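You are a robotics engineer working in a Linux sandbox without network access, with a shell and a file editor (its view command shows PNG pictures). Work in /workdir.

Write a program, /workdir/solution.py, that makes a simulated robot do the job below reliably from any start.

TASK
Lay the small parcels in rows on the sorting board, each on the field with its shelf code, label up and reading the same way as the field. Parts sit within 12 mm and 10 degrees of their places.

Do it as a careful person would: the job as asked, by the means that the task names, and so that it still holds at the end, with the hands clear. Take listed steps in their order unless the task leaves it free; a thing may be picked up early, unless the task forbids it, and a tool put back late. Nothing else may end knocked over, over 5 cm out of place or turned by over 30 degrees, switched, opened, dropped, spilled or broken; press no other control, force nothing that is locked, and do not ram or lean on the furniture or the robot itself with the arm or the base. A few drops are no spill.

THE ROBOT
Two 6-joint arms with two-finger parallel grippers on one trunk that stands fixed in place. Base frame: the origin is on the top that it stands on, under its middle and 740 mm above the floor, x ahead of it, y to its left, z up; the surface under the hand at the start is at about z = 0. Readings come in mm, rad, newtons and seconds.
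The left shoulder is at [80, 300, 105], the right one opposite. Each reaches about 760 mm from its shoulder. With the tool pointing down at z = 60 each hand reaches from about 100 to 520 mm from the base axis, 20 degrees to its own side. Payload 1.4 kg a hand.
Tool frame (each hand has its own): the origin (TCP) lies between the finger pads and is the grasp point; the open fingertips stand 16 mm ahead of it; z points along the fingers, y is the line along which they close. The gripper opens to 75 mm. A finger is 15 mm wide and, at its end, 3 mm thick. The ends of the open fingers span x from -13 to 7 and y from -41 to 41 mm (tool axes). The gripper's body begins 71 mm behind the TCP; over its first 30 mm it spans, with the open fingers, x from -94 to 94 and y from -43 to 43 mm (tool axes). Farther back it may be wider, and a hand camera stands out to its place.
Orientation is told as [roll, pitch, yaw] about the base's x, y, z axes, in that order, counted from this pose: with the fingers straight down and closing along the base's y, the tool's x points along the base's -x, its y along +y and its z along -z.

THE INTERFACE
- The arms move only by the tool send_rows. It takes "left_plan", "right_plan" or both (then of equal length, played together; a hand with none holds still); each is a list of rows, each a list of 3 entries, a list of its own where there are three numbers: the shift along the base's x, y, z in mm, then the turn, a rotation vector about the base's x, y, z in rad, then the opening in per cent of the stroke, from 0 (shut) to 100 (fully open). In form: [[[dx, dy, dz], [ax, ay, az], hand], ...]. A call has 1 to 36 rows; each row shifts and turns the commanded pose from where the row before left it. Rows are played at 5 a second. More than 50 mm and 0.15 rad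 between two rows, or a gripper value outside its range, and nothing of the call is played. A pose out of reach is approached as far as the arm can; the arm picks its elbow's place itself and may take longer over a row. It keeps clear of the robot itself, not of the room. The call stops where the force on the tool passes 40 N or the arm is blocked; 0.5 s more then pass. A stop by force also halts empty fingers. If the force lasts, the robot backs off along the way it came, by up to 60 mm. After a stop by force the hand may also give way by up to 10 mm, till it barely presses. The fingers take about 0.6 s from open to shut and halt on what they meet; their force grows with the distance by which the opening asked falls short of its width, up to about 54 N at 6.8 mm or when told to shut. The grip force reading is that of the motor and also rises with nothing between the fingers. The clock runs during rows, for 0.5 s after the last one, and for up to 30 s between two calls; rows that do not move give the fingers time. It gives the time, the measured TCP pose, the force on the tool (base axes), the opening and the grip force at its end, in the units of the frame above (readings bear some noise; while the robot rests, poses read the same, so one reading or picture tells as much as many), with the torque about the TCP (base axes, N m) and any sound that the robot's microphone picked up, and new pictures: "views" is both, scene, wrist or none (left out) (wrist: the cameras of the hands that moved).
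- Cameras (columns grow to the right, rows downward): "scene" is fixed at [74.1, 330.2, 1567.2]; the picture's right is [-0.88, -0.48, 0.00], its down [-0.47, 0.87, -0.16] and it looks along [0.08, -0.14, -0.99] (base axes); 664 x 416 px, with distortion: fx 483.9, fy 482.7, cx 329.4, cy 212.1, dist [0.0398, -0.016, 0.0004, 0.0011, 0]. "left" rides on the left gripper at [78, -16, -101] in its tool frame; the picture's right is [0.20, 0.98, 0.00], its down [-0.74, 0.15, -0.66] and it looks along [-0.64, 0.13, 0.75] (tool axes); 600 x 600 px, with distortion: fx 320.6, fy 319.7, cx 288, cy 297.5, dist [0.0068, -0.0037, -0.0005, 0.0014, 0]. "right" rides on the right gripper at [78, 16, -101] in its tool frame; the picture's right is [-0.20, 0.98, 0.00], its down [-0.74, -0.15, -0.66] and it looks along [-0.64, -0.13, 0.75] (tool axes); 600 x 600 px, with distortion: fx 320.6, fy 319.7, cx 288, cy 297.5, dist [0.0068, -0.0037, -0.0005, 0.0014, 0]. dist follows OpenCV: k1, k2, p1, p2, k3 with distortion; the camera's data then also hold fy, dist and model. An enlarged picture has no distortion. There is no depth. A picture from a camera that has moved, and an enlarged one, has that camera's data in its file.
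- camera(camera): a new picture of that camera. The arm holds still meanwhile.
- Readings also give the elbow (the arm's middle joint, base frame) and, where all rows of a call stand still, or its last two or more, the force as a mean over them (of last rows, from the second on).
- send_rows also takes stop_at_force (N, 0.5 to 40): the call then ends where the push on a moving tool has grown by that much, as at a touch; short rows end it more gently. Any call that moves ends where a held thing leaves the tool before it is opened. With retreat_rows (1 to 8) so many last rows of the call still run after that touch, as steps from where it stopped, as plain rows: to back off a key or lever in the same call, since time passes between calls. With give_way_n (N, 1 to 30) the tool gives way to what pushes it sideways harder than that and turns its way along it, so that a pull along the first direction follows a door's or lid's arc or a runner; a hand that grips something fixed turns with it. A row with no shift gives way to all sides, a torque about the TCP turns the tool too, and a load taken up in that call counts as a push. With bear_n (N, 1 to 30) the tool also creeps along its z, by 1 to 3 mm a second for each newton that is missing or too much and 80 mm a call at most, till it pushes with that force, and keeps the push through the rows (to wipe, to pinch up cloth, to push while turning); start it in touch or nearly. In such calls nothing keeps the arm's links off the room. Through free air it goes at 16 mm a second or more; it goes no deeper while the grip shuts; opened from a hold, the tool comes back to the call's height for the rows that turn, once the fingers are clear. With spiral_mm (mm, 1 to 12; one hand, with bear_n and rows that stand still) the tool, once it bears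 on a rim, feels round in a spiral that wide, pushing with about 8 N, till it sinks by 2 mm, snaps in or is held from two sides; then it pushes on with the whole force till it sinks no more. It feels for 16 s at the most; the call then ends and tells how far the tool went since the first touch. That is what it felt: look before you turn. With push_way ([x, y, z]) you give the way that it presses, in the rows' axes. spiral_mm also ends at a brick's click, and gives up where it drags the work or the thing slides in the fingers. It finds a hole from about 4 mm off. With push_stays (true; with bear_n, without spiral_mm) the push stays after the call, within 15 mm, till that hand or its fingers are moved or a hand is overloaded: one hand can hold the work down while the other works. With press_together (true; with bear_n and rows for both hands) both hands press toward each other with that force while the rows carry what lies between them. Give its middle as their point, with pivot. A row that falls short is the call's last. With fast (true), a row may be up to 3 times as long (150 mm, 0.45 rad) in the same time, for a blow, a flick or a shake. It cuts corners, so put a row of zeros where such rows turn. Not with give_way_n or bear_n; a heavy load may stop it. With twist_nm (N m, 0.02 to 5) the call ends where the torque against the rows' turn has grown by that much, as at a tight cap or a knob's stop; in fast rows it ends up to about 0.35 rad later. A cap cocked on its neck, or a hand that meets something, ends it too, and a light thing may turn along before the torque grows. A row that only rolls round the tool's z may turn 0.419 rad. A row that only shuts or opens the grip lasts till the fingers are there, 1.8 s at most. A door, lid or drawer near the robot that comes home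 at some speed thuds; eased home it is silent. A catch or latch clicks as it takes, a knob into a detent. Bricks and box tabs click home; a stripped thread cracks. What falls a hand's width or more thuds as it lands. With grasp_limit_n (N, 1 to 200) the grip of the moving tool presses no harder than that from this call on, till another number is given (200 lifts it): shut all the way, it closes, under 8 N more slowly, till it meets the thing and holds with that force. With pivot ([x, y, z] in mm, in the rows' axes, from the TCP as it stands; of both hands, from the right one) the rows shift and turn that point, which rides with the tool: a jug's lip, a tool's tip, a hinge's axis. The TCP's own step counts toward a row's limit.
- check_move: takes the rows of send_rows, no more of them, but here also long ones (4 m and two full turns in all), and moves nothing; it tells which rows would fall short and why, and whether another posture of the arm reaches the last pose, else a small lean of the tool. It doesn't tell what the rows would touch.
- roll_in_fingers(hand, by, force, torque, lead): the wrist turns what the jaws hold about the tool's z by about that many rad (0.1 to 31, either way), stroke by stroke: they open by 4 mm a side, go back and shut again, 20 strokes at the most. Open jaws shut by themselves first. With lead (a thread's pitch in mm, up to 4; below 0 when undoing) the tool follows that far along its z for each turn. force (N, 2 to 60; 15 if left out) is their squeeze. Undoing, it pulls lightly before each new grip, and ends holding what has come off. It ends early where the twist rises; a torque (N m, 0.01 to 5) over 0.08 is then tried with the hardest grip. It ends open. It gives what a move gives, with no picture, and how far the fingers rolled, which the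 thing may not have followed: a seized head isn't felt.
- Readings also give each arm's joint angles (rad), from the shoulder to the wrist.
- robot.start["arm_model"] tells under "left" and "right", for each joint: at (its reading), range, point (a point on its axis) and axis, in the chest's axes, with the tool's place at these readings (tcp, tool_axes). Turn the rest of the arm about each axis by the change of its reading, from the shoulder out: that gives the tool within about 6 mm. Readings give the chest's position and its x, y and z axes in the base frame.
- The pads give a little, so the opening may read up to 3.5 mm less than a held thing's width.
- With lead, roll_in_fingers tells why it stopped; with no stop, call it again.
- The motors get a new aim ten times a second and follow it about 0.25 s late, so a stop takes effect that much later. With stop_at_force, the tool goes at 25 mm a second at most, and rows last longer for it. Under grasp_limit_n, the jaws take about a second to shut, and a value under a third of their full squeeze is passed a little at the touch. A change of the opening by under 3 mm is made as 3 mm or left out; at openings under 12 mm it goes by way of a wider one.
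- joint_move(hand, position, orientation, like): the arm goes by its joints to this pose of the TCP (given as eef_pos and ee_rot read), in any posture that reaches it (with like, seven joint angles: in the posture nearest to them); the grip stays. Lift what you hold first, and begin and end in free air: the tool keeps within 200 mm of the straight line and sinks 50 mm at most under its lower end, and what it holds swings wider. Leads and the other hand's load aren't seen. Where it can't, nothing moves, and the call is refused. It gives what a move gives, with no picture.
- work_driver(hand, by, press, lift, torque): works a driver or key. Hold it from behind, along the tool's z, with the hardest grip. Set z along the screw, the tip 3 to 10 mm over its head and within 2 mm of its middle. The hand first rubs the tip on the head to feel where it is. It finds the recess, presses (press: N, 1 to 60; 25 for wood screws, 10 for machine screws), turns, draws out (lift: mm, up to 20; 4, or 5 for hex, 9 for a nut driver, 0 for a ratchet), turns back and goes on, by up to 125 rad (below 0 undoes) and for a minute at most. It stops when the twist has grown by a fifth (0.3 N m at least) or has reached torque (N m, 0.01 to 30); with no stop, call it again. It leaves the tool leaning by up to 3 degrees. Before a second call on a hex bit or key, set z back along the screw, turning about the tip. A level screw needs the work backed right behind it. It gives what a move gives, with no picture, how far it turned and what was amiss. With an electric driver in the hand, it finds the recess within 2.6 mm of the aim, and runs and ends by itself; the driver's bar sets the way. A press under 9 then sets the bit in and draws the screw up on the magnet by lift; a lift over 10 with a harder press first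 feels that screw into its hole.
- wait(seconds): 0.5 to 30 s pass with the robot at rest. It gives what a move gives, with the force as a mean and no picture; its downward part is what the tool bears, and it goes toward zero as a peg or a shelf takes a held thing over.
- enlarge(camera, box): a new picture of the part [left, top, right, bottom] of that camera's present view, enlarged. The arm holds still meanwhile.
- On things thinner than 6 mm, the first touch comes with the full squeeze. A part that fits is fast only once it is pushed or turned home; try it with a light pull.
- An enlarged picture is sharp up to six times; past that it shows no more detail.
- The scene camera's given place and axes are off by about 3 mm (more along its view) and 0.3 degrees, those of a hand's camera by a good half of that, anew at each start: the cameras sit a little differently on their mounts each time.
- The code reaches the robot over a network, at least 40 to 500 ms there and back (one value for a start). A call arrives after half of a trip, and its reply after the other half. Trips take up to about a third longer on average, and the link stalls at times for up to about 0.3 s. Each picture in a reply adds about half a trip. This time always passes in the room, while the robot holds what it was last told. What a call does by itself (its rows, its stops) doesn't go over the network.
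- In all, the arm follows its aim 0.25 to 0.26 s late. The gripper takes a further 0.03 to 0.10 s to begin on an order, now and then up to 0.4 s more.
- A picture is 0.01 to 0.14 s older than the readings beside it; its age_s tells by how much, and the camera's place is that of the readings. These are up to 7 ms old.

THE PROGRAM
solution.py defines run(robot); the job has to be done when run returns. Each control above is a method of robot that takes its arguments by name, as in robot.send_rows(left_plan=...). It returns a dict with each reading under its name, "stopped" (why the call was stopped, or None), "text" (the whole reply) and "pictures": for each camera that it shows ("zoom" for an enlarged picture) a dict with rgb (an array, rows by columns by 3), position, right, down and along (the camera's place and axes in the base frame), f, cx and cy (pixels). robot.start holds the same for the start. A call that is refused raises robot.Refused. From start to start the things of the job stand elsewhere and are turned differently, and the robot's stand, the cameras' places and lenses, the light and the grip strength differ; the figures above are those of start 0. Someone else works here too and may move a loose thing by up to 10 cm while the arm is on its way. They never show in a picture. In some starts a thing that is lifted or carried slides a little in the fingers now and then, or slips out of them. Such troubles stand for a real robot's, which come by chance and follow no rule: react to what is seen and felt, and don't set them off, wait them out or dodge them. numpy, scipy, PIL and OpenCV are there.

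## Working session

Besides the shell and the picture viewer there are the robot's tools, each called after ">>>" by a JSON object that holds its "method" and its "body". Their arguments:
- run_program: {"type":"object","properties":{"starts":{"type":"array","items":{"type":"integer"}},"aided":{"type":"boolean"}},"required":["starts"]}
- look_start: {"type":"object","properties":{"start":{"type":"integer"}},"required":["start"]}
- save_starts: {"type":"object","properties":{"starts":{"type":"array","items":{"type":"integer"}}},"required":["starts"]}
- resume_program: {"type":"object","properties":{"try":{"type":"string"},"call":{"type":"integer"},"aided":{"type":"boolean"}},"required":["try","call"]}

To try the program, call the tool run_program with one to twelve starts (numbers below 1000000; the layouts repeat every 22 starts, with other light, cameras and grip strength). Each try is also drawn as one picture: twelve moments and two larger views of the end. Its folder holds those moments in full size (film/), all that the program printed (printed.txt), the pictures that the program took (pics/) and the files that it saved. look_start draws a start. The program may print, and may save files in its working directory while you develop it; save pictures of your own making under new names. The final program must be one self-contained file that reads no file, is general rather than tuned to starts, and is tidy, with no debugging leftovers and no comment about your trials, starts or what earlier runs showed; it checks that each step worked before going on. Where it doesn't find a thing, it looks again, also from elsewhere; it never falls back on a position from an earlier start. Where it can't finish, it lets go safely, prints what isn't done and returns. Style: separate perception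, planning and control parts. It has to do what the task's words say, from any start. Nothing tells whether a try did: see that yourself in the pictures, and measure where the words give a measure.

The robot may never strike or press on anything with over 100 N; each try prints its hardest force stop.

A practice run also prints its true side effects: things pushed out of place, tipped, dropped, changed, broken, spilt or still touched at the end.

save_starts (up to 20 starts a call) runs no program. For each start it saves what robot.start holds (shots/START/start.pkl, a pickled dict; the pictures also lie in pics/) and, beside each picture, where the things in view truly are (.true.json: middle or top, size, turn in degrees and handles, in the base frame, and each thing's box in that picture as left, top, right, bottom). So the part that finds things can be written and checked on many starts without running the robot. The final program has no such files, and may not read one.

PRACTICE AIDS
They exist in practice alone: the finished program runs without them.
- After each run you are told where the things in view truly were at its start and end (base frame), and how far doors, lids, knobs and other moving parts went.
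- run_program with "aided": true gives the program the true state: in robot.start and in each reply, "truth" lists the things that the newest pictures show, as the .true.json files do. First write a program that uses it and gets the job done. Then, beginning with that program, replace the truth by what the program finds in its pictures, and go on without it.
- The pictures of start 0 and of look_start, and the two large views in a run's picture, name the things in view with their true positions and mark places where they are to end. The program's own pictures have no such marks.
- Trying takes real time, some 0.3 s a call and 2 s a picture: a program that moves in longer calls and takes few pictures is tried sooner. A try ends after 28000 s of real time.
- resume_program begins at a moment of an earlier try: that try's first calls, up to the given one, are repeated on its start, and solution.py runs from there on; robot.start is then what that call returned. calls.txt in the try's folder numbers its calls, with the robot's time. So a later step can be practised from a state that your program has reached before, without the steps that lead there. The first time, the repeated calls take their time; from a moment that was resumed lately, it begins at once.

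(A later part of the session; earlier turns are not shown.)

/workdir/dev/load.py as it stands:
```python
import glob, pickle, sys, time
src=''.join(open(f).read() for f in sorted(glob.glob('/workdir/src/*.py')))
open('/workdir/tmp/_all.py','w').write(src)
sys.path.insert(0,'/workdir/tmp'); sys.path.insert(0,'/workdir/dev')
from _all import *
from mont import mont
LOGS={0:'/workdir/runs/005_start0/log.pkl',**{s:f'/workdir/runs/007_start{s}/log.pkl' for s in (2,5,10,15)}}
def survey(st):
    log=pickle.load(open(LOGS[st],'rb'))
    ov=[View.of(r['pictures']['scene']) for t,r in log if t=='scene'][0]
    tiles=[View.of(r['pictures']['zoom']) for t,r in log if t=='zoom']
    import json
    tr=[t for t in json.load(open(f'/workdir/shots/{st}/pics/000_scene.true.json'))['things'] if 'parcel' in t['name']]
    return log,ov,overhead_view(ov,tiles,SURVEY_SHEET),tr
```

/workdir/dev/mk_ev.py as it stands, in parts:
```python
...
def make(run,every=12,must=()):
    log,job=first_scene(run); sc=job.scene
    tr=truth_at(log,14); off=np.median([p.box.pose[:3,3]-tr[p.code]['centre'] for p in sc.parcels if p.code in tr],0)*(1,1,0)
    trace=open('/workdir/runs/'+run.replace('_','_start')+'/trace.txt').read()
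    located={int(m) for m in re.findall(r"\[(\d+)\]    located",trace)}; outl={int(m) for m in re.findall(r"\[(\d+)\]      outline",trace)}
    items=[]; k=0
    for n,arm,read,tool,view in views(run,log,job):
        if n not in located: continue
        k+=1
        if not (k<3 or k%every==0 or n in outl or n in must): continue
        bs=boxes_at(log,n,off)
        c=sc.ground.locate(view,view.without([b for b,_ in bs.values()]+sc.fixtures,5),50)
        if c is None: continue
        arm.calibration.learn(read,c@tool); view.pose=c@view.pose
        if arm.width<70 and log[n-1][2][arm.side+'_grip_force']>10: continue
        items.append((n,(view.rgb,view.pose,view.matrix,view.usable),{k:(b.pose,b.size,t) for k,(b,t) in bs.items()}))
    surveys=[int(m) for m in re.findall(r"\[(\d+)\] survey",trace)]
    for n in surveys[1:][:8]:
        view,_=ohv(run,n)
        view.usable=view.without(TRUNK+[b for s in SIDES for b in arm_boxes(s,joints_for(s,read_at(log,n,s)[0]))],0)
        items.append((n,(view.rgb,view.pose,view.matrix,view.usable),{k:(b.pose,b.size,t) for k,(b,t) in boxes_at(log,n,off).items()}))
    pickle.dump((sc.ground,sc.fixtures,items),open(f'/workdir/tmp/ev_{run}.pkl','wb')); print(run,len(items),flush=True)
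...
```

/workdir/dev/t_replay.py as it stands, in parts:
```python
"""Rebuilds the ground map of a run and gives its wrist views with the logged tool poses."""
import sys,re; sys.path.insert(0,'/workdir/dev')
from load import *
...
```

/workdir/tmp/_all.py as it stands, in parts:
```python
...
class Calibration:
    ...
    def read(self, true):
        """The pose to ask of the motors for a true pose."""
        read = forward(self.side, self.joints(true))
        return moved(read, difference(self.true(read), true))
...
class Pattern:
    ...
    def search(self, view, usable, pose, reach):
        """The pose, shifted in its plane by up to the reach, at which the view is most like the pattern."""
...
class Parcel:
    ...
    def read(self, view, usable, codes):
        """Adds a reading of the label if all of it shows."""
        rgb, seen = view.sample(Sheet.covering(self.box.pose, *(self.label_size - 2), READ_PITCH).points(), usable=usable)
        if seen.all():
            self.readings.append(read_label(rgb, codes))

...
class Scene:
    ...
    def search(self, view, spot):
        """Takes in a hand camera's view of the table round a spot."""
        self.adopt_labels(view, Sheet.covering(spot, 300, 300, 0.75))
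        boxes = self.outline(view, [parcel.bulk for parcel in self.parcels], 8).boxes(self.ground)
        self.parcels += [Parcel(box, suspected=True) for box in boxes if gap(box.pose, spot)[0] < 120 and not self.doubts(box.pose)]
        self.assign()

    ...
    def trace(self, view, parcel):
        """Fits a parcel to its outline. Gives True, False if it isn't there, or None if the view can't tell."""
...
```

>>> {"method": "run_program", "body": {"starts": [85,77,88,89,90,91,92,93,94,95,96,97], "aided": true}}

```text
start 85: the program ran to its end; ended at 745 s after 335 calls; force stops 0; side effects: none; picture: runs/020_start85/film.png
truly, at the start (base frame, mm): small parcel middle [372.0, 455.0, 25.0], turned 98.0 degrees; small parcel middle [262.0, -369.0, 21.0], turned 151.0 degrees; small parcel middle [430.0, 620.0, 27.0], turned -100.0 degrees; small parcel middle [315.0, -138.0, 27.0], turned -86.0 degrees; small parcel middle [305.0, 562.0, 23.0], turned 94.0 degrees; small parcel middle [402.0, -268.0, 20.0], turned 94.0 degrees; small parcel middle [118.0, 668.0, 17.0], turned 94.0 degrees; small parcel middle [199.0, 396.0, 27.0], turned 90.0 degrees; small parcel middle [401.0, -358.0, 19.0], turned -100.0 degrees; small parcel middle [142.0, -146.0, 24.0], turned -110.0 degrees; small parcel middle [170.0, 512.0, 16.0], turned -107.0 degrees; small parcel middle [266.0, -259.0, 22.0], turned -95.0 degrees; star plate middle [275.0, 995.0, 11.0], turned 90.0 degrees
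truly, at the end (base frame, mm): small parcel middle [236.0, -47.0, 30.0], turned 90.0 degrees; small parcel middle [236.0, 23.0, 26.0], turned 90.0 degrees; small parcel middle [234.0, 93.0, 32.0], turned 90.0 degrees; small parcel middle [235.0, 164.0, 23.0], turned 90.0 degrees; small parcel middle [235.0, 238.0, 28.0], turned 90.0 degrees; small parcel middle [235.0, 310.0, 25.0], turned 90.0 degrees; small parcel middle [376.0, -47.0, 22.0], turned 90.0 degrees; small parcel middle [377.0, 23.0, 28.0], turned 90.0 degrees; small parcel middle [376.0, 95.0, 24.0], turned 91.0 degrees; small parcel middle [375.0, 167.0, 29.0], turned 90.0 degrees; small parcel middle [377.0, 236.0, 21.0], turned 90.0 degrees; small parcel middle [376.0, 310.0, 27.0], turned 90.0 degrees
Every parcel lies on its field.

start 77: the program ran to its end; ended at 751 s after 359 calls; force stops 0; side effects: none; picture: runs/020_start77/film.png
truly, at the start (base frame, mm): small parcel middle [395.0, 107.0, 25.0], turned 110.0 degrees; small parcel middle [289.0, -716.0, 21.0], turned 88.0 degrees; small parcel middle [184.0, 221.0, 27.0], turned -178.0 degrees; small parcel middle [357.0, -436.0, 27.0], turned -104.0 degrees; small parcel middle [384.0, 239.0, 23.0], turned -59.0 degrees; small parcel middle [346.0, -572.0, 20.0], turned -97.0 degrees; small parcel middle [208.0, 348.0, 17.0], turned -42.0 degrees; small parcel middle [121.0, 81.0, 27.0], turned 42.0 degrees; small parcel middle [427.0, -694.0, 19.0], turned 139.0 degrees; small parcel middle [184.0, -439.0, 24.0], turned -95.0 degrees; small parcel middle [389.0, 348.0, 16.0], turned -74.0 degrees; small parcel middle [223.0, -552.0, 22.0], turned -145.0 degrees; star plate middle [275.0, 695.0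, 11.0], turned 90.0 degrees
truly, at the end (base frame, mm): small parcel middle [235.0, -346.0, 30.0], turned 90.0 degrees; small parcel middle [234.0, -275.0, 26.0], turned 90.0 degrees; small parcel middle [235.0, -203.0, 32.0], turned 92.0 degrees; small parcel middle [237.0, -134.0, 23.0], turned 90.0 degrees; small parcel middle [235.0, -62.0, 28.0], turned 90.0 degrees; small parcel middle [237.0, 8.0, 25.0], turned 90.0 degrees; small parcel middle [377.0, -349.0, 22.0], turned 90.0 degrees; small parcel middle [376.0, -277.0, 28.0], turned 90.0 degrees; small parcel middle [376.0, -205.0, 24.0], turned 90.0 degrees; small parcel middle [374.0, -136.0, 29.0], turned 92.0 degrees; small parcel middle [377.0, -64.0, 21.0], turned 90.0 degrees; small parcel middle [377.0, 8.0, 27.0], turned 90.0 degrees; star plate middle [275.0, 695.0, 11.0], turned 90.0 degrees; trolley wheel middle [215.0, 835.0, 14.0], turned 90.0 degrees
Looking again: a parcel isn't where it was expected.
Every parcel lies on its field.

start 88: the program ran to its end; ended at 626 s after 308 calls; force stops 0; side effects: none; picture: runs/020_start88/film.png
truly, at the start (base frame, mm): small parcel middle [418.0, 399.0, 25.0], turned -62.0 degrees; small parcel middle [217.0, -368.0, 21.0], turned 7.0 degrees; small parcel middle [426.0, 589.0, 27.0], turned 100.0 degrees; small parcel middle [352.0, -149.0, 27.0], turned -180.0 degrees; small parcel middle [395.0, 488.0, 23.0], turned -87.0 degrees; small parcel middle [436.0, -230.0, 20.0], turned 88.0 degrees; small parcel middle [174.0, 495.0, 17.0], turned -82.0 degrees; small parcel middle [261.0, 386.0, 27.0], turned 0.0 degrees; small parcel middle [356.0, -363.0, 19.0], turned 129.0 degrees; small parcel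 middle [118.0, -107.0, 24.0], turned -69.0 degrees; small parcel middle [216.0, 611.0, 16.0], turned -144.0 degrees; small parcel middle [202.0, -235.0, 22.0], turned -116.0 degrees
truly, at the end (base frame, mm): small parcel middle [237.0, -48.0, 30.0], turned 90.0 degrees; small parcel middle [233.0, 21.0, 26.0], turned 91.0 degrees; small parcel middle [235.0, 94.0, 32.0], turned 90.0 degrees; small parcel middle [236.0, 165.0, 23.0], turned 90.0 degrees; small parcel middle [236.0, 237.0, 28.0], turned 90.0 degrees; small parcel middle [238.0, 308.0, 25.0], turned 90.0 degrees; small parcel middle [377.0, -48.0, 22.0], turned 89.0 degrees; small parcel middle [378.0, 23.0, 28.0], turned 90.0 degrees; small parcel middle [375.0, 94.0, 24.0], turned 90.0 degrees; small parcel middle [377.0, 167.0, 29.0], turned 90.0 degrees; small parcel middle [376.0, 236.0, 21.0], turned 90.0 degrees; small parcel middle [376.0, 309.0, 27.0], turned 90.0 degrees
Every parcel lies on its field.

start 89: the program ran to its end; ended at 775 s after 407 calls; force stops 0; side effects: none; picture: runs/020_start89/film.png
truly, at the start (base frame, mm): small parcel middle [424.0, 212.0, 25.0], turned 93.0 degrees; small parcel middle [119.0, -572.0, 21.0], turned 162.0 degrees; small parcel middle [201.0, 426.0, 27.0], turned 89.0 degrees; small parcel middle [331.0, -325.0, 27.0], turned -83.0 degrees; small parcel middle [384.0, 284.0, 23.0], turned -88.0 degrees; small parcel middle [414.0, -396.0, 20.0], turned 88.0 degrees; small parcel middle [247.0, 325.0, 17.0], turned 52.0 degrees; small parcel middle [171.0, 203.0, 27.0], turned 63.0 degrees; small parcel middle [370.0, -527.0, 19.0], turned -147.0 degrees; small parcel middle [268.0, -423.0, 24.0], turned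 -165.0 degrees; small parcel middle [419.0, 376.0, 16.0], turned -82.0 degrees; small parcel middle [225.0, -575.0, 22.0], turned -10.0 degrees
truly, at the end (base frame, mm): small parcel middle [235.0, -248.0, 30.0], turned 89.0 degrees; small parcel middle [235.0, -177.0, 26.0], turned 90.0 degrees; small parcel middle [236.0, -103.0, 32.0], turned 90.0 degrees; small parcel middle [236.0, -35.0, 23.0], turned 90.0 degrees; small parcel middle [235.0, 38.0, 28.0], turned 90.0 degrees; small parcel middle [234.0, 106.0, 25.0], turned 89.0 degrees; small parcel middle [378.0, -247.0, 22.0], turned 90.0 degrees; small parcel middle [378.0, -177.0, 28.0], turned 89.0 degrees; small parcel middle [375.0, -106.0, 24.0], turned 90.0 degrees; small parcel middle [374.0, -35.0, 29.0], turned 89.0 degrees; small parcel middle [378.0, 39.0, 21.0], turned 90.0 degrees; small parcel middle [376.0, 107.0, 27.0], turned 91.0 degrees; star plate middle [275.0, 795.0, 11.0], turned 90.0 degrees
Looking again: the left arm didn't get through (stopped in row 4 (left hand): the held thing left the tool; the commanded pose is now the measured one).
Looking again: the left arm didn't get through (stopped in row 11 (left hand): the held thing left the tool; the commanded pose is now the measured one).
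Looking again: the left arm didn't get through (stopped in row 8 (left hand): the held thing left the tool; the commanded pose is now the measured one).
Every parcel lies on its field.

start 90: the program ran to its end; ended at 675 s after 312 calls; force stops 0; side effects: none; picture: runs/020_start90/film.png
truly, at the start (base frame, mm): small parcel middle [388.0, 89.0, 25.0], turned 105.0 degrees; small parcel middle [70.0, -497.0, 21.0], turned 151.0 degrees; small parcel middle [214.0, 305.0, 27.0], turned 93.0 degrees; small parcel middle [429.0, -457.0, 27.0], turned -76.0 degrees; small parcel middle [373.0, 177.0, 23.0], turned -100.0 degrees; small parcel middle [323.0, -471.0, 20.0], turned -162.0 degrees; small parcel middle [180.0, 205.0, 17.0], turned 68.0 degrees; small parcel middle [216.0, 93.0, 27.0], turned 83.0 degrees; small parcel middle [439.0, -675.0, 19.0], turned -153.0 degrees; small parcel middle [198.0, -486.0, 24.0], turned 164.0 degrees; small parcel middle [339.0, 330.0, 16.0], turned 118.0 degrees; small parcel middle [264.0, -701.0, 22.0], turned 104.0 degrees; star plate middle [275.0, 695.0, 11.0], turned 90.0 degrees
truly, at the end (base frame, mm): small parcel middle [234.0, -349.0, 30.0], turned 90.0 degrees; small parcel middle [236.0, -278.0, 26.0], turned 90.0 degrees; small parcel middle [237.0, -205.0, 32.0], turned 90.0 degrees; small parcel middle [233.0, -130.0, 23.0], turned 90.0 degrees; small parcel middle [236.0, -62.0, 28.0], turned 90.0 degrees; small parcel middle [236.0, 10.0, 25.0], turned 90.0 degrees; small parcel middle [376.0, -350.0, 22.0], turned 90.0 degrees; small parcel middle [378.0, -278.0, 28.0], turned 90.0 degrees; small parcel middle [375.0, -206.0, 24.0], turned 90.0 degrees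; small parcel middle [378.0, -135.0, 29.0], turned 91.0 degrees; small parcel middle [377.0, -66.0, 21.0], turned 90.0 degrees; small parcel middle [379.0, 8.0, 27.0], turned 90.0 degrees; star plate middle [275.0, 695.0, 11.0], turned 90.0 degrees; trolley wheel middle [215.0, 835.0, 14.0], turned 90.0 degrees
Every parcel lies on its field.

start 91: the program ran to its end; ended at 729 s after 365 calls; force stops 0; side effects: none; picture: runs/020_start91/film.png
truly, at the start (base frame, mm): small parcel middle [374.0, 405.0, 25.0], turned -88.0 degrees; small parcel middle [152.0, -291.0, 21.0], turned -9.0 degrees; small parcel middle [193.0, 592.0, 27.0], turned 147.0 degrees; small parcel middle [273.0, -161.0, 27.0], turned -180.0 degrees; small parcel middle [428.0, 480.0, 23.0], turned -82.0 degrees; small parcel middle [388.0, -404.0, 20.0], turned 104.0 degrees; small parcel middle [288.0, 484.0, 17.0], turned 90.0 degrees; small parcel middle [238.0, 398.0, 27.0], turned 0.0 degrees; small parcel middle [405.0, -283.0, 19.0], turned -65.0 degrees; small parcel middle [114.0, -87.0, 24.0], turned 176.0 degrees; small parcel middle [370.0, 607.0, 16.0], turned -48.0 degrees; small parcel middle [270.0, -317.0, 22.0], turned 7.0 degrees; star plate middle [275.0, 995.0, 11.0], turned 90.0 degrees
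truly, at the end (base frame, mm): small parcel middle [236.0, -50.0, 30.0], turned 89.0 degrees; small parcel middle [238.0, 21.0, 26.0], turned 91.0 degrees; small parcel middle [235.0, 95.0, 32.0], turned 90.0 degrees; small parcel middle [236.0, 163.0, 23.0], turned 90.0 degrees; small parcel middle [235.0, 239.0, 28.0], turned 90.0 degrees; small parcel middle [234.0, 308.0, 25.0], turned 91.0 degrees; small parcel middle [377.0, -52.0, 22.0], turned 90.0 degrees; small parcel middle [376.0, 24.0, 28.0], turned 90.0 degrees; small parcel middle [376.0, 96.0, 24.0], turned 90.0 degrees; small parcel middle [376.0, 166.0, 29.0], turned 90.0 degrees; small parcel middle [377.0, 239.0, 21.0], turned 91.0 degrees; small parcel middle [376.0, 308.0, 27.0], turned 91.0 degrees
Looking again: a parcel has moved from under the hand.
Every parcel lies on its field.

start 92: the program ran to its end; ended at 655 s after 312 calls; force stops 0; side effects: none; picture: runs/020_start92/film.png
truly, at the start (base frame, mm): small parcel middle [365.0, 106.0, 25.0], turned -88.0 degrees; small parcel middle [285.0, -643.0, 21.0], turned 118.0 degrees; small parcel middle [234.0, 312.0, 27.0], turned -18.0 degrees; small parcel middle [366.0, -416.0, 27.0], turned -63.0 degrees; small parcel middle [368.0, 215.0, 23.0], turned -88.0 degrees; small parcel middle [359.0, -515.0, 20.0], turned 78.0 degrees; small parcel middle [68.0, 128.0, 17.0], turned 76.0 degrees; small parcel middle [192.0, 96.0, 27.0], turned 85.0 degrees; small parcel middle [412.0, -682.0, 19.0], turned -147.0 degrees; small parcel middle [238.0, -515.0, 24.0], turned 156.0 degrees; small parcel middle [380.0, 345.0, 16.0], turned -133.0 degrees; small parcel middle [127.0, -532.0, 22.0],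 turned 50.0 degrees; star plate middle [275.0, 695.0, 11.0], turned 90.0 degrees
truly, at the end (base frame, mm): small parcel middle [236.0, -348.0, 30.0], turned 90.0 degrees; small parcel middle [236.0, -276.0, 26.0], turned 90.0 degrees; small parcel middle [235.0, -207.0, 32.0], turned 89.0 degrees; small parcel middle [236.0, -135.0, 23.0], turned 90.0 degrees; small parcel middle [236.0, -62.0, 28.0], turned 90.0 degrees; small parcel middle [234.0, 9.0, 25.0], turned 89.0 degrees; small parcel middle [379.0, -349.0, 22.0], turned 90.0 degrees; small parcel middle [376.0, -278.0, 28.0], turned 89.0 degrees; small parcel middle [375.0, -206.0, 24.0], turned 90.0 degrees; small parcel middle [376.0, -132.0, 29.0], turned 90.0 degrees; small parcel middle [377.0, -64.0, 21.0], turned 89.0 degrees; small parcel middle [374.0, 7.0, 27.0], turned 90.0 degrees; star plate middle [275.0, 695.0, 11.0], turned 90.0 degrees; trolley wheel middle [215.0, 835.0, 14.0], turned 90.0 degrees
Every parcel lies on its field.

start 93: the program ran to its end; ended at 738 s after 346 calls; force stops 0; side effects: none; picture: runs/020_start93/film.png
truly, at the start (base frame, mm): small parcel middle [408.0, 561.0, 25.0], turned 107.0 degrees; small parcel middle [198.0, -169.0, 21.0], turned 33.0 degrees; small parcel middle [339.0, 766.0, 27.0], turned -68.0 degrees; small parcel middle [428.0, -61.0, 27.0], turned -122.0 degrees; small parcel middle [189.0, 748.0, 23.0], turned 103.0 degrees; small parcel middle [202.0, -303.0, 20.0], turned -119.0 degrees; small parcel middle [72.0, 531.0, 17.0], turned -11.0 degrees; small parcel middle [250.0, 485.0, 27.0], turned -146.0 degrees; small parcel middle [416.0, -174.0, 19.0], turned -62.0 degrees; small parcel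 middle [218.0, -44.0, 24.0], turned -75.0 degrees; small parcel middle [445.0, 689.0, 16.0], turned 4.0 degrees; small parcel middle [381.0, -286.0, 22.0], turned 36.0 degrees
truly, at the end (base frame, mm): small parcel middle [237.0, 53.0, 30.0], turned 90.0 degrees; small parcel middle [237.0, 123.0, 26.0], turned 90.0 degrees; small parcel middle [237.0, 197.0, 32.0], turned 89.0 degrees; small parcel middle [235.0, 265.0, 23.0], turned 91.0 degrees; small parcel middle [237.0, 337.0, 28.0], turned 89.0 degrees; small parcel middle [236.0, 407.0, 25.0], turned 90.0 degrees; small parcel middle [376.0, 53.0, 22.0], turned 90.0 degrees; small parcel middle [376.0, 124.0, 28.0], turned 90.0 degrees; small parcel middle [377.0, 195.0, 24.0], turned 90.0 degrees; small parcel middle [375.0, 266.0, 29.0], turned 90.0 degrees; small parcel middle [377.0, 337.0, 21.0], turned 90.0 degrees; small parcel middle [376.0, 408.0, 27.0], turned 89.0 degrees
Every parcel lies on its field.

start 94: the program ran to its end; ended at 781 s after 375 calls; force stops 0; side effects: none; picture: runs/020_start94/film.png
truly, at the start (base frame, mm): small parcel middle [381.0, 118.0, 25.0], turned -89.0 degrees; small parcel middle [253.0, -608.0, 21.0], turned 90.0 degrees; small parcel middle [181.0, 321.0, 27.0], turned -13.0 degrees; small parcel middle [400.0, -438.0, 27.0], turned -180.0 degrees; small parcel middle [347.0, 201.0, 23.0], turned -86.0 degrees; small parcel middle [415.0, -534.0, 20.0], turned 98.0 degrees; small parcel middle [46.0, 143.0, 17.0], turned -107.0 degrees; small parcel middle [187.0, 82.0, 27.0], turned 55.0 degrees; small parcel middle [418.0, -648.0, 19.0], turned -163.0 degrees; small parcel middle [259.0, -431.0, 24.0], turned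 -74.0 degrees; small parcel middle [341.0, 327.0, 16.0], turned -23.0 degrees; small parcel middle [191.0, -521.0, 22.0], turned 104.0 degrees; star plate middle [275.0, 695.0, 11.0], turned 90.0 degrees
truly, at the end (base frame, mm): small parcel middle [237.0, -348.0, 30.0], turned 89.0 degrees; small parcel middle [236.0, -276.0, 26.0], turned 91.0 degrees; small parcel middle [236.0, -207.0, 32.0], turned 89.0 degrees; small parcel middle [237.0, -136.0, 23.0], turned 89.0 degrees; small parcel middle [236.0, -65.0, 28.0], turned 90.0 degrees; small parcel middle [236.0, 8.0, 25.0], turned 90.0 degrees; small parcel middle [376.0, -348.0, 22.0], turned 89.0 degrees; small parcel middle [376.0, -274.0, 28.0], turned 90.0 degrees; small parcel middle [377.0, -206.0, 24.0], turned 89.0 degrees; small parcel middle [375.0, -135.0, 29.0], turned 90.0 degrees; small parcel middle [380.0, -65.0, 21.0], turned 89.0 degrees; small parcel middle [375.0, 5.0, 27.0], turned 88.0 degrees; star plate middle [275.0, 695.0, 11.0], turned 90.0 degrees
Looking again: the right arm didn't get through (stopped in row 7 (right hand): the held thing left the tool; the commanded pose is now the measured one).
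Looking again: the right arm didn't get through (stopped in row 7 (right hand): the held thing left the tool; the commanded pose is now the measured one).
Every parcel lies on its field.

start 95: the program ran to its end; ended at 890 s after 404 calls; force stops 0; side effects: none; picture: runs/020_start95/film.png
truly, at the start (base frame, mm): small parcel middle [426.0, 111.0, 25.0], turned 94.0 degrees; small parcel middle [308.0, -613.0, 21.0], turned 77.0 degrees; small parcel middle [269.0, 308.0, 27.0], turned 60.0 degrees; small parcel middle [376.0, -426.0, 27.0], turned -69.0 degrees; small parcel middle [396.0, 233.0, 23.0], turned -87.0 degrees; small parcel middle [411.0, -525.0, 20.0], turned 86.0 degrees; small parcel middle [172.0, 219.0, 17.0], turned 94.0 degrees; small parcel middle [185.0, 109.0, 27.0], turned 49.0 degrees; small parcel middle [439.0, -676.0, 19.0], turned -150.0 degrees; small parcel middle [272.0, -478.0, 24.0], turned 179.0 degrees; small parcel middle [405.0, 341.0, 16.0], turned -128.0 degrees; small parcel middle [69.0, -509.0, 22.0], turned 132.0 degrees; star plate middle [275.0, 695.0, 11.0], turned 90.0 degrees
truly, at the end (base frame, mm): small parcel middle [236.0, -348.0, 30.0], turned 90.0 degrees; small parcel middle [236.0, -274.0, 26.0], turned 90.0 degrees; small parcel middle [235.0, -206.0, 32.0], turned 89.0 degrees; small parcel middle [237.0, -133.0, 23.0], turned 90.0 degrees; small parcel middle [235.0, -63.0, 28.0], turned 89.0 degrees; small parcel middle [236.0, 9.0, 25.0], turned 90.0 degrees; small parcel middle [377.0, -347.0, 22.0], turned 90.0 degrees; small parcel middle [377.0, -278.0, 28.0], turned 90.0 degrees; small parcel middle [377.0, -206.0, 24.0], turned 89.0 degrees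; small parcel middle [379.0, -136.0, 29.0], turned 90.0 degrees; small parcel middle [378.0, -63.0, 21.0], turned 89.0 degrees; small parcel middle [377.0, 9.0, 27.0], turned 90.0 degrees; star plate middle [275.0, 695.0, 11.0], turned 90.0 degrees; trolley wheel middle [215.0, 835.0, 14.0], turned 90.0 degrees
Looking again: the right arm didn't get through (stopped in row 11 (right hand): the held thing left the tool; the commanded pose is now the measured one).
Looking again: a parcel has moved from under the hand.
Every parcel lies on its field.

start 96: the program ran to its end; ended at 744 s after 345 calls; force stops 0; side effects: none; picture: runs/020_start96/film.png
truly, at the start (base frame, mm): small parcel middle [404.0, 385.0, 25.0], turned 89.0 degrees; small parcel middle [251.0, -371.0, 21.0], turned -42.0 degrees; small parcel middle [208.0, 533.0, 27.0], turned -64.0 degrees; small parcel middle [410.0, -121.0, 27.0], turned -123.0 degrees; small parcel middle [358.0, 479.0, 23.0], turned -110.0 degrees; small parcel middle [278.0, -238.0, 20.0], turned 87.0 degrees; small parcel middle [316.0, 680.0, 17.0], turned -84.0 degrees; small parcel middle [188.0, 396.0, 27.0], turned 0.0 degrees; small parcel middle [413.0, -315.0, 19.0], turned -133.0 degrees; small parcel middle [271.0, -143.0, 24.0], turned -91.0 degrees; small parcel middle [420.0, 568.0, 16.0], turned -88.0 degrees; small parcel middle [102.0, -90.0, 22.0], turned -148.0 degrees
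truly, at the end (base frame, mm): small parcel middle [237.0, -48.0, 30.0], turned 90.0 degrees; small parcel middle [237.0, 22.0, 26.0], turned 91.0 degrees; small parcel middle [235.0, 96.0, 32.0], turned 89.0 degrees; small parcel middle [234.0, 165.0, 23.0], turned 90.0 degrees; small parcel middle [236.0, 238.0, 28.0], turned 90.0 degrees; small parcel middle [237.0, 308.0, 25.0], turned 90.0 degrees; small parcel middle [376.0, -49.0, 22.0], turned 90.0 degrees; small parcel middle [377.0, 22.0, 28.0], turned 90.0 degrees; small parcel middle [376.0, 96.0, 24.0], turned 90.0 degrees; small parcel middle [374.0, 165.0, 29.0], turned 89.0 degrees; small parcel middle [377.0, 236.0, 21.0], turned 90.0 degrees; small parcel middle [376.0, 309.0, 27.0], turned 90.0 degrees
Every parcel lies on its field.

start 97: the program ran to its end; ended at 688 s after 344 calls; force stops 0; side effects: none; picture: runs/020_start97/film.png
truly, at the start (base frame, mm): small parcel middle [400.0, 303.0, 25.0], turned -83.0 degrees; small parcel middle [193.0, -441.0, 21.0], turned 7.0 degrees; small parcel middle [183.0, 537.0, 27.0], turned -6.0 degrees; small parcel middle [292.0, -233.0, 27.0], turned 94.0 degrees; small parcel middle [419.0, 421.0, 23.0], turned -61.0 degrees; small parcel middle [415.0, -299.0, 20.0], turned -172.0 degrees; small parcel middle [264.0, 405.0, 17.0], turned -115.0 degrees; small parcel middle [225.0, 312.0, 27.0], turned 76.0 degrees; small parcel middle [368.0, -415.0, 19.0], turned -119.0 degrees; small parcel middle [176.0, -230.0, 24.0], turned -81.0 degrees; small parcel middle [340.0, 544.0, 16.0], turned 5.0 degrees; small parcel middle [234.0, -317.0, 22.0], turned 110.0 degrees
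truly, at the end (base frame, mm): small parcel middle [236.0, -150.0, 30.0], turned 90.0 degrees; small parcel middle [236.0, -77.0, 26.0], turned 90.0 degrees; small parcel middle [236.0, -7.0, 32.0], turned 90.0 degrees; small parcel middle [235.0, 67.0, 23.0], turned 90.0 degrees; small parcel middle [237.0, 137.0, 28.0], turned 90.0 degrees; small parcel middle [236.0, 208.0, 25.0], turned 90.0 degrees; small parcel middle [377.0, -150.0, 22.0], turned 90.0 degrees; small parcel middle [375.0, -76.0, 28.0], turned 91.0 degrees; small parcel middle [378.0, -4.0, 24.0], turned 90.0 degrees; small parcel middle [376.0, 66.0, 29.0], turned 90.0 degrees; small parcel middle [378.0, 137.0, 21.0], turned 90.0 degrees; small parcel middle [375.0, 208.0, 27.0], turned 90.0 degrees
Every parcel lies on its field.
```

```bash
cd /workdir && cat > dev/health.py <<'EOF'
"""Near misses in the traces of a run"""
import sys,re,glob,collections; sys.path.insert(0,'/workdir/dev')
from t_replay import *
SZ=dict(zip([f"{a}-{b}" for a in (8, 11) for b in range(1, 7)], [(52,108,50),(50,104,42),(46,88,54),(54,100,36),(48,110,46),(52,92,40),(48,98,33),(54,106,45),(46,102,38),(50,86,48),(52,96,31),(47,94,43)]))
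for f in sorted(glob.glob(f'/workdir/runs/{sys.argv[1]}_start*'),key=lambda f:int(f.split('start')[-1])):
    tr=open(f+'/trace.txt').read().splitlines()
    moves=[l for l in tr if '] MOVE' in l]; held=[l for l in tr if '  held ' in l]
    ev=[re.sub(r'\(stopped in row.*held thing.*','DROP',l).replace('SETBACK ','').replace("arm didn't get through ",'')[:48] for l in tr if 'SETBACK' in l or 'SWEEP' in l]
    per=collections.Counter(l.split()[2] for l in moves)
    touch=[l.split(']')[0][1:] for l in tr if 'force on the tool changed' in l]
    log=lo(f); last={}; nud=[]; hold=set(); 
    cur=None; curs={}
    for l in tr:
        n=int(l.split(']')[0][1:]) if l.startswith('[') else None
        if '] MOVE' in l:
            m=re.search(r'from \(([-\d.]+),([-\d.]+)',l); curs[n]=np.array([float(m[1]),float(m[2])])
    for n,(_,_,r) in enumerate(log):
        for t in r.get('truth') or []:
            if 'parcel' not in t['name']: continue
            k=min(SZ,key=lambda k:np.abs(np.array(SZ[k])-t['size']).sum()); c=np.array(t['centre'])
            if k in last and k!=cur and np.abs(c-last[k]).max()>3: nud.append(f'{n}:{k}:{np.linalg.norm(c-last[k]):.0f}')
            last[k]=c
        if n in curs: cur=min(last,key=lambda k:np.linalg.norm(last[k][:2]-curs[n]))
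    print(f.split('start')[-1],'moves',len(moves),'held',len(held),'most',per.most_common(1),'touch',touch,'nudge',nud,'\n    ',ev)
EOF
python3 dev/health.py 020; python3 dev/health.py 019 | grep nudge | cut -c1-220
```

```text
77 moves 21 held 20 most [('8-1', 3)] touch [] nudge ['83:8-1:54'] 
     ["[132] a parcel isn't where it was expected"]
85 moves 19 held 18 most [('None', 3)] touch [] nudge [] 
     []
88 moves 19 held 18 most [('None', 3)] touch [] nudge [] 
     []
89 moves 23 held 23 most [('None', 4)] touch [] nudge [] 
     ['[24] the left DROP', '[46] the left DROP', '[318] the left DROP']
90 moves 18 held 18 most [('None', 2)] touch [] nudge [] 
     []
91 moves 22 held 20 most [('None', 3)] touch [] nudge [] 
     ['[139] a parcel has moved from under the hand']
92 moves 18 held 18 most [('None', 2)] touch [] nudge [] 
     []
93 moves 20 held 20 most [('None', 2)] touch [] nudge ['57:11-4:4'] 
     []
94 moves 21 held 21 most [('11-1', 4)] touch [] nudge ['324:11-6:7', '325:11-6:7', '329:11-2:4'] 
     ['[105] the right DROP', '[289] the right DROP']
95 moves 23 held 22 most [('11-1', 3)] touch [] nudge [] 
     ['[88] the right DROP', '[123] a parcel has moved from under the hand']
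96 moves 21 held 20 most [('None', 3)] touch [] nudge [] 
     []
97 moves 21 held 20 most [('None', 3)] touch [] nudge [] 
     []
75 moves 25 held 24 most [('None', 3)] touch [] nudge [] 
76 moves 18 held 18 most [('None', 2)] touch [] nudge [] 
77 moves 28 held 20 most [('None', 9)] touch [] nudge [] 
78 moves 25 held 23 most [('11-6', 4)] touch [] nudge [] 
79 moves 18 held 18 most [('None', 2)] touch [] nudge [] 
80 moves 19 held 19 most [('None', 2)] touch ['207'] nudge ['207:11-2:17', '207:11-3:6', '265:8-3:4'] 
81 moves 22 held 22 most [('None', 3)] touch [] nudge [] 
82 moves 20 held 20 most [('11-5', 3)] touch [] nudge [] 
84 moves 18 held 18 most [('None', 2)] touch [] nudge [] 
85 moves 0 held 0 most [] touch [] nudge [] 
86 moves 18 held 17 most [('None', 2)] touch [] nudge [] 
87 moves 24 held 23 most [('11-1', 3)] touch [] nudge [] 
```

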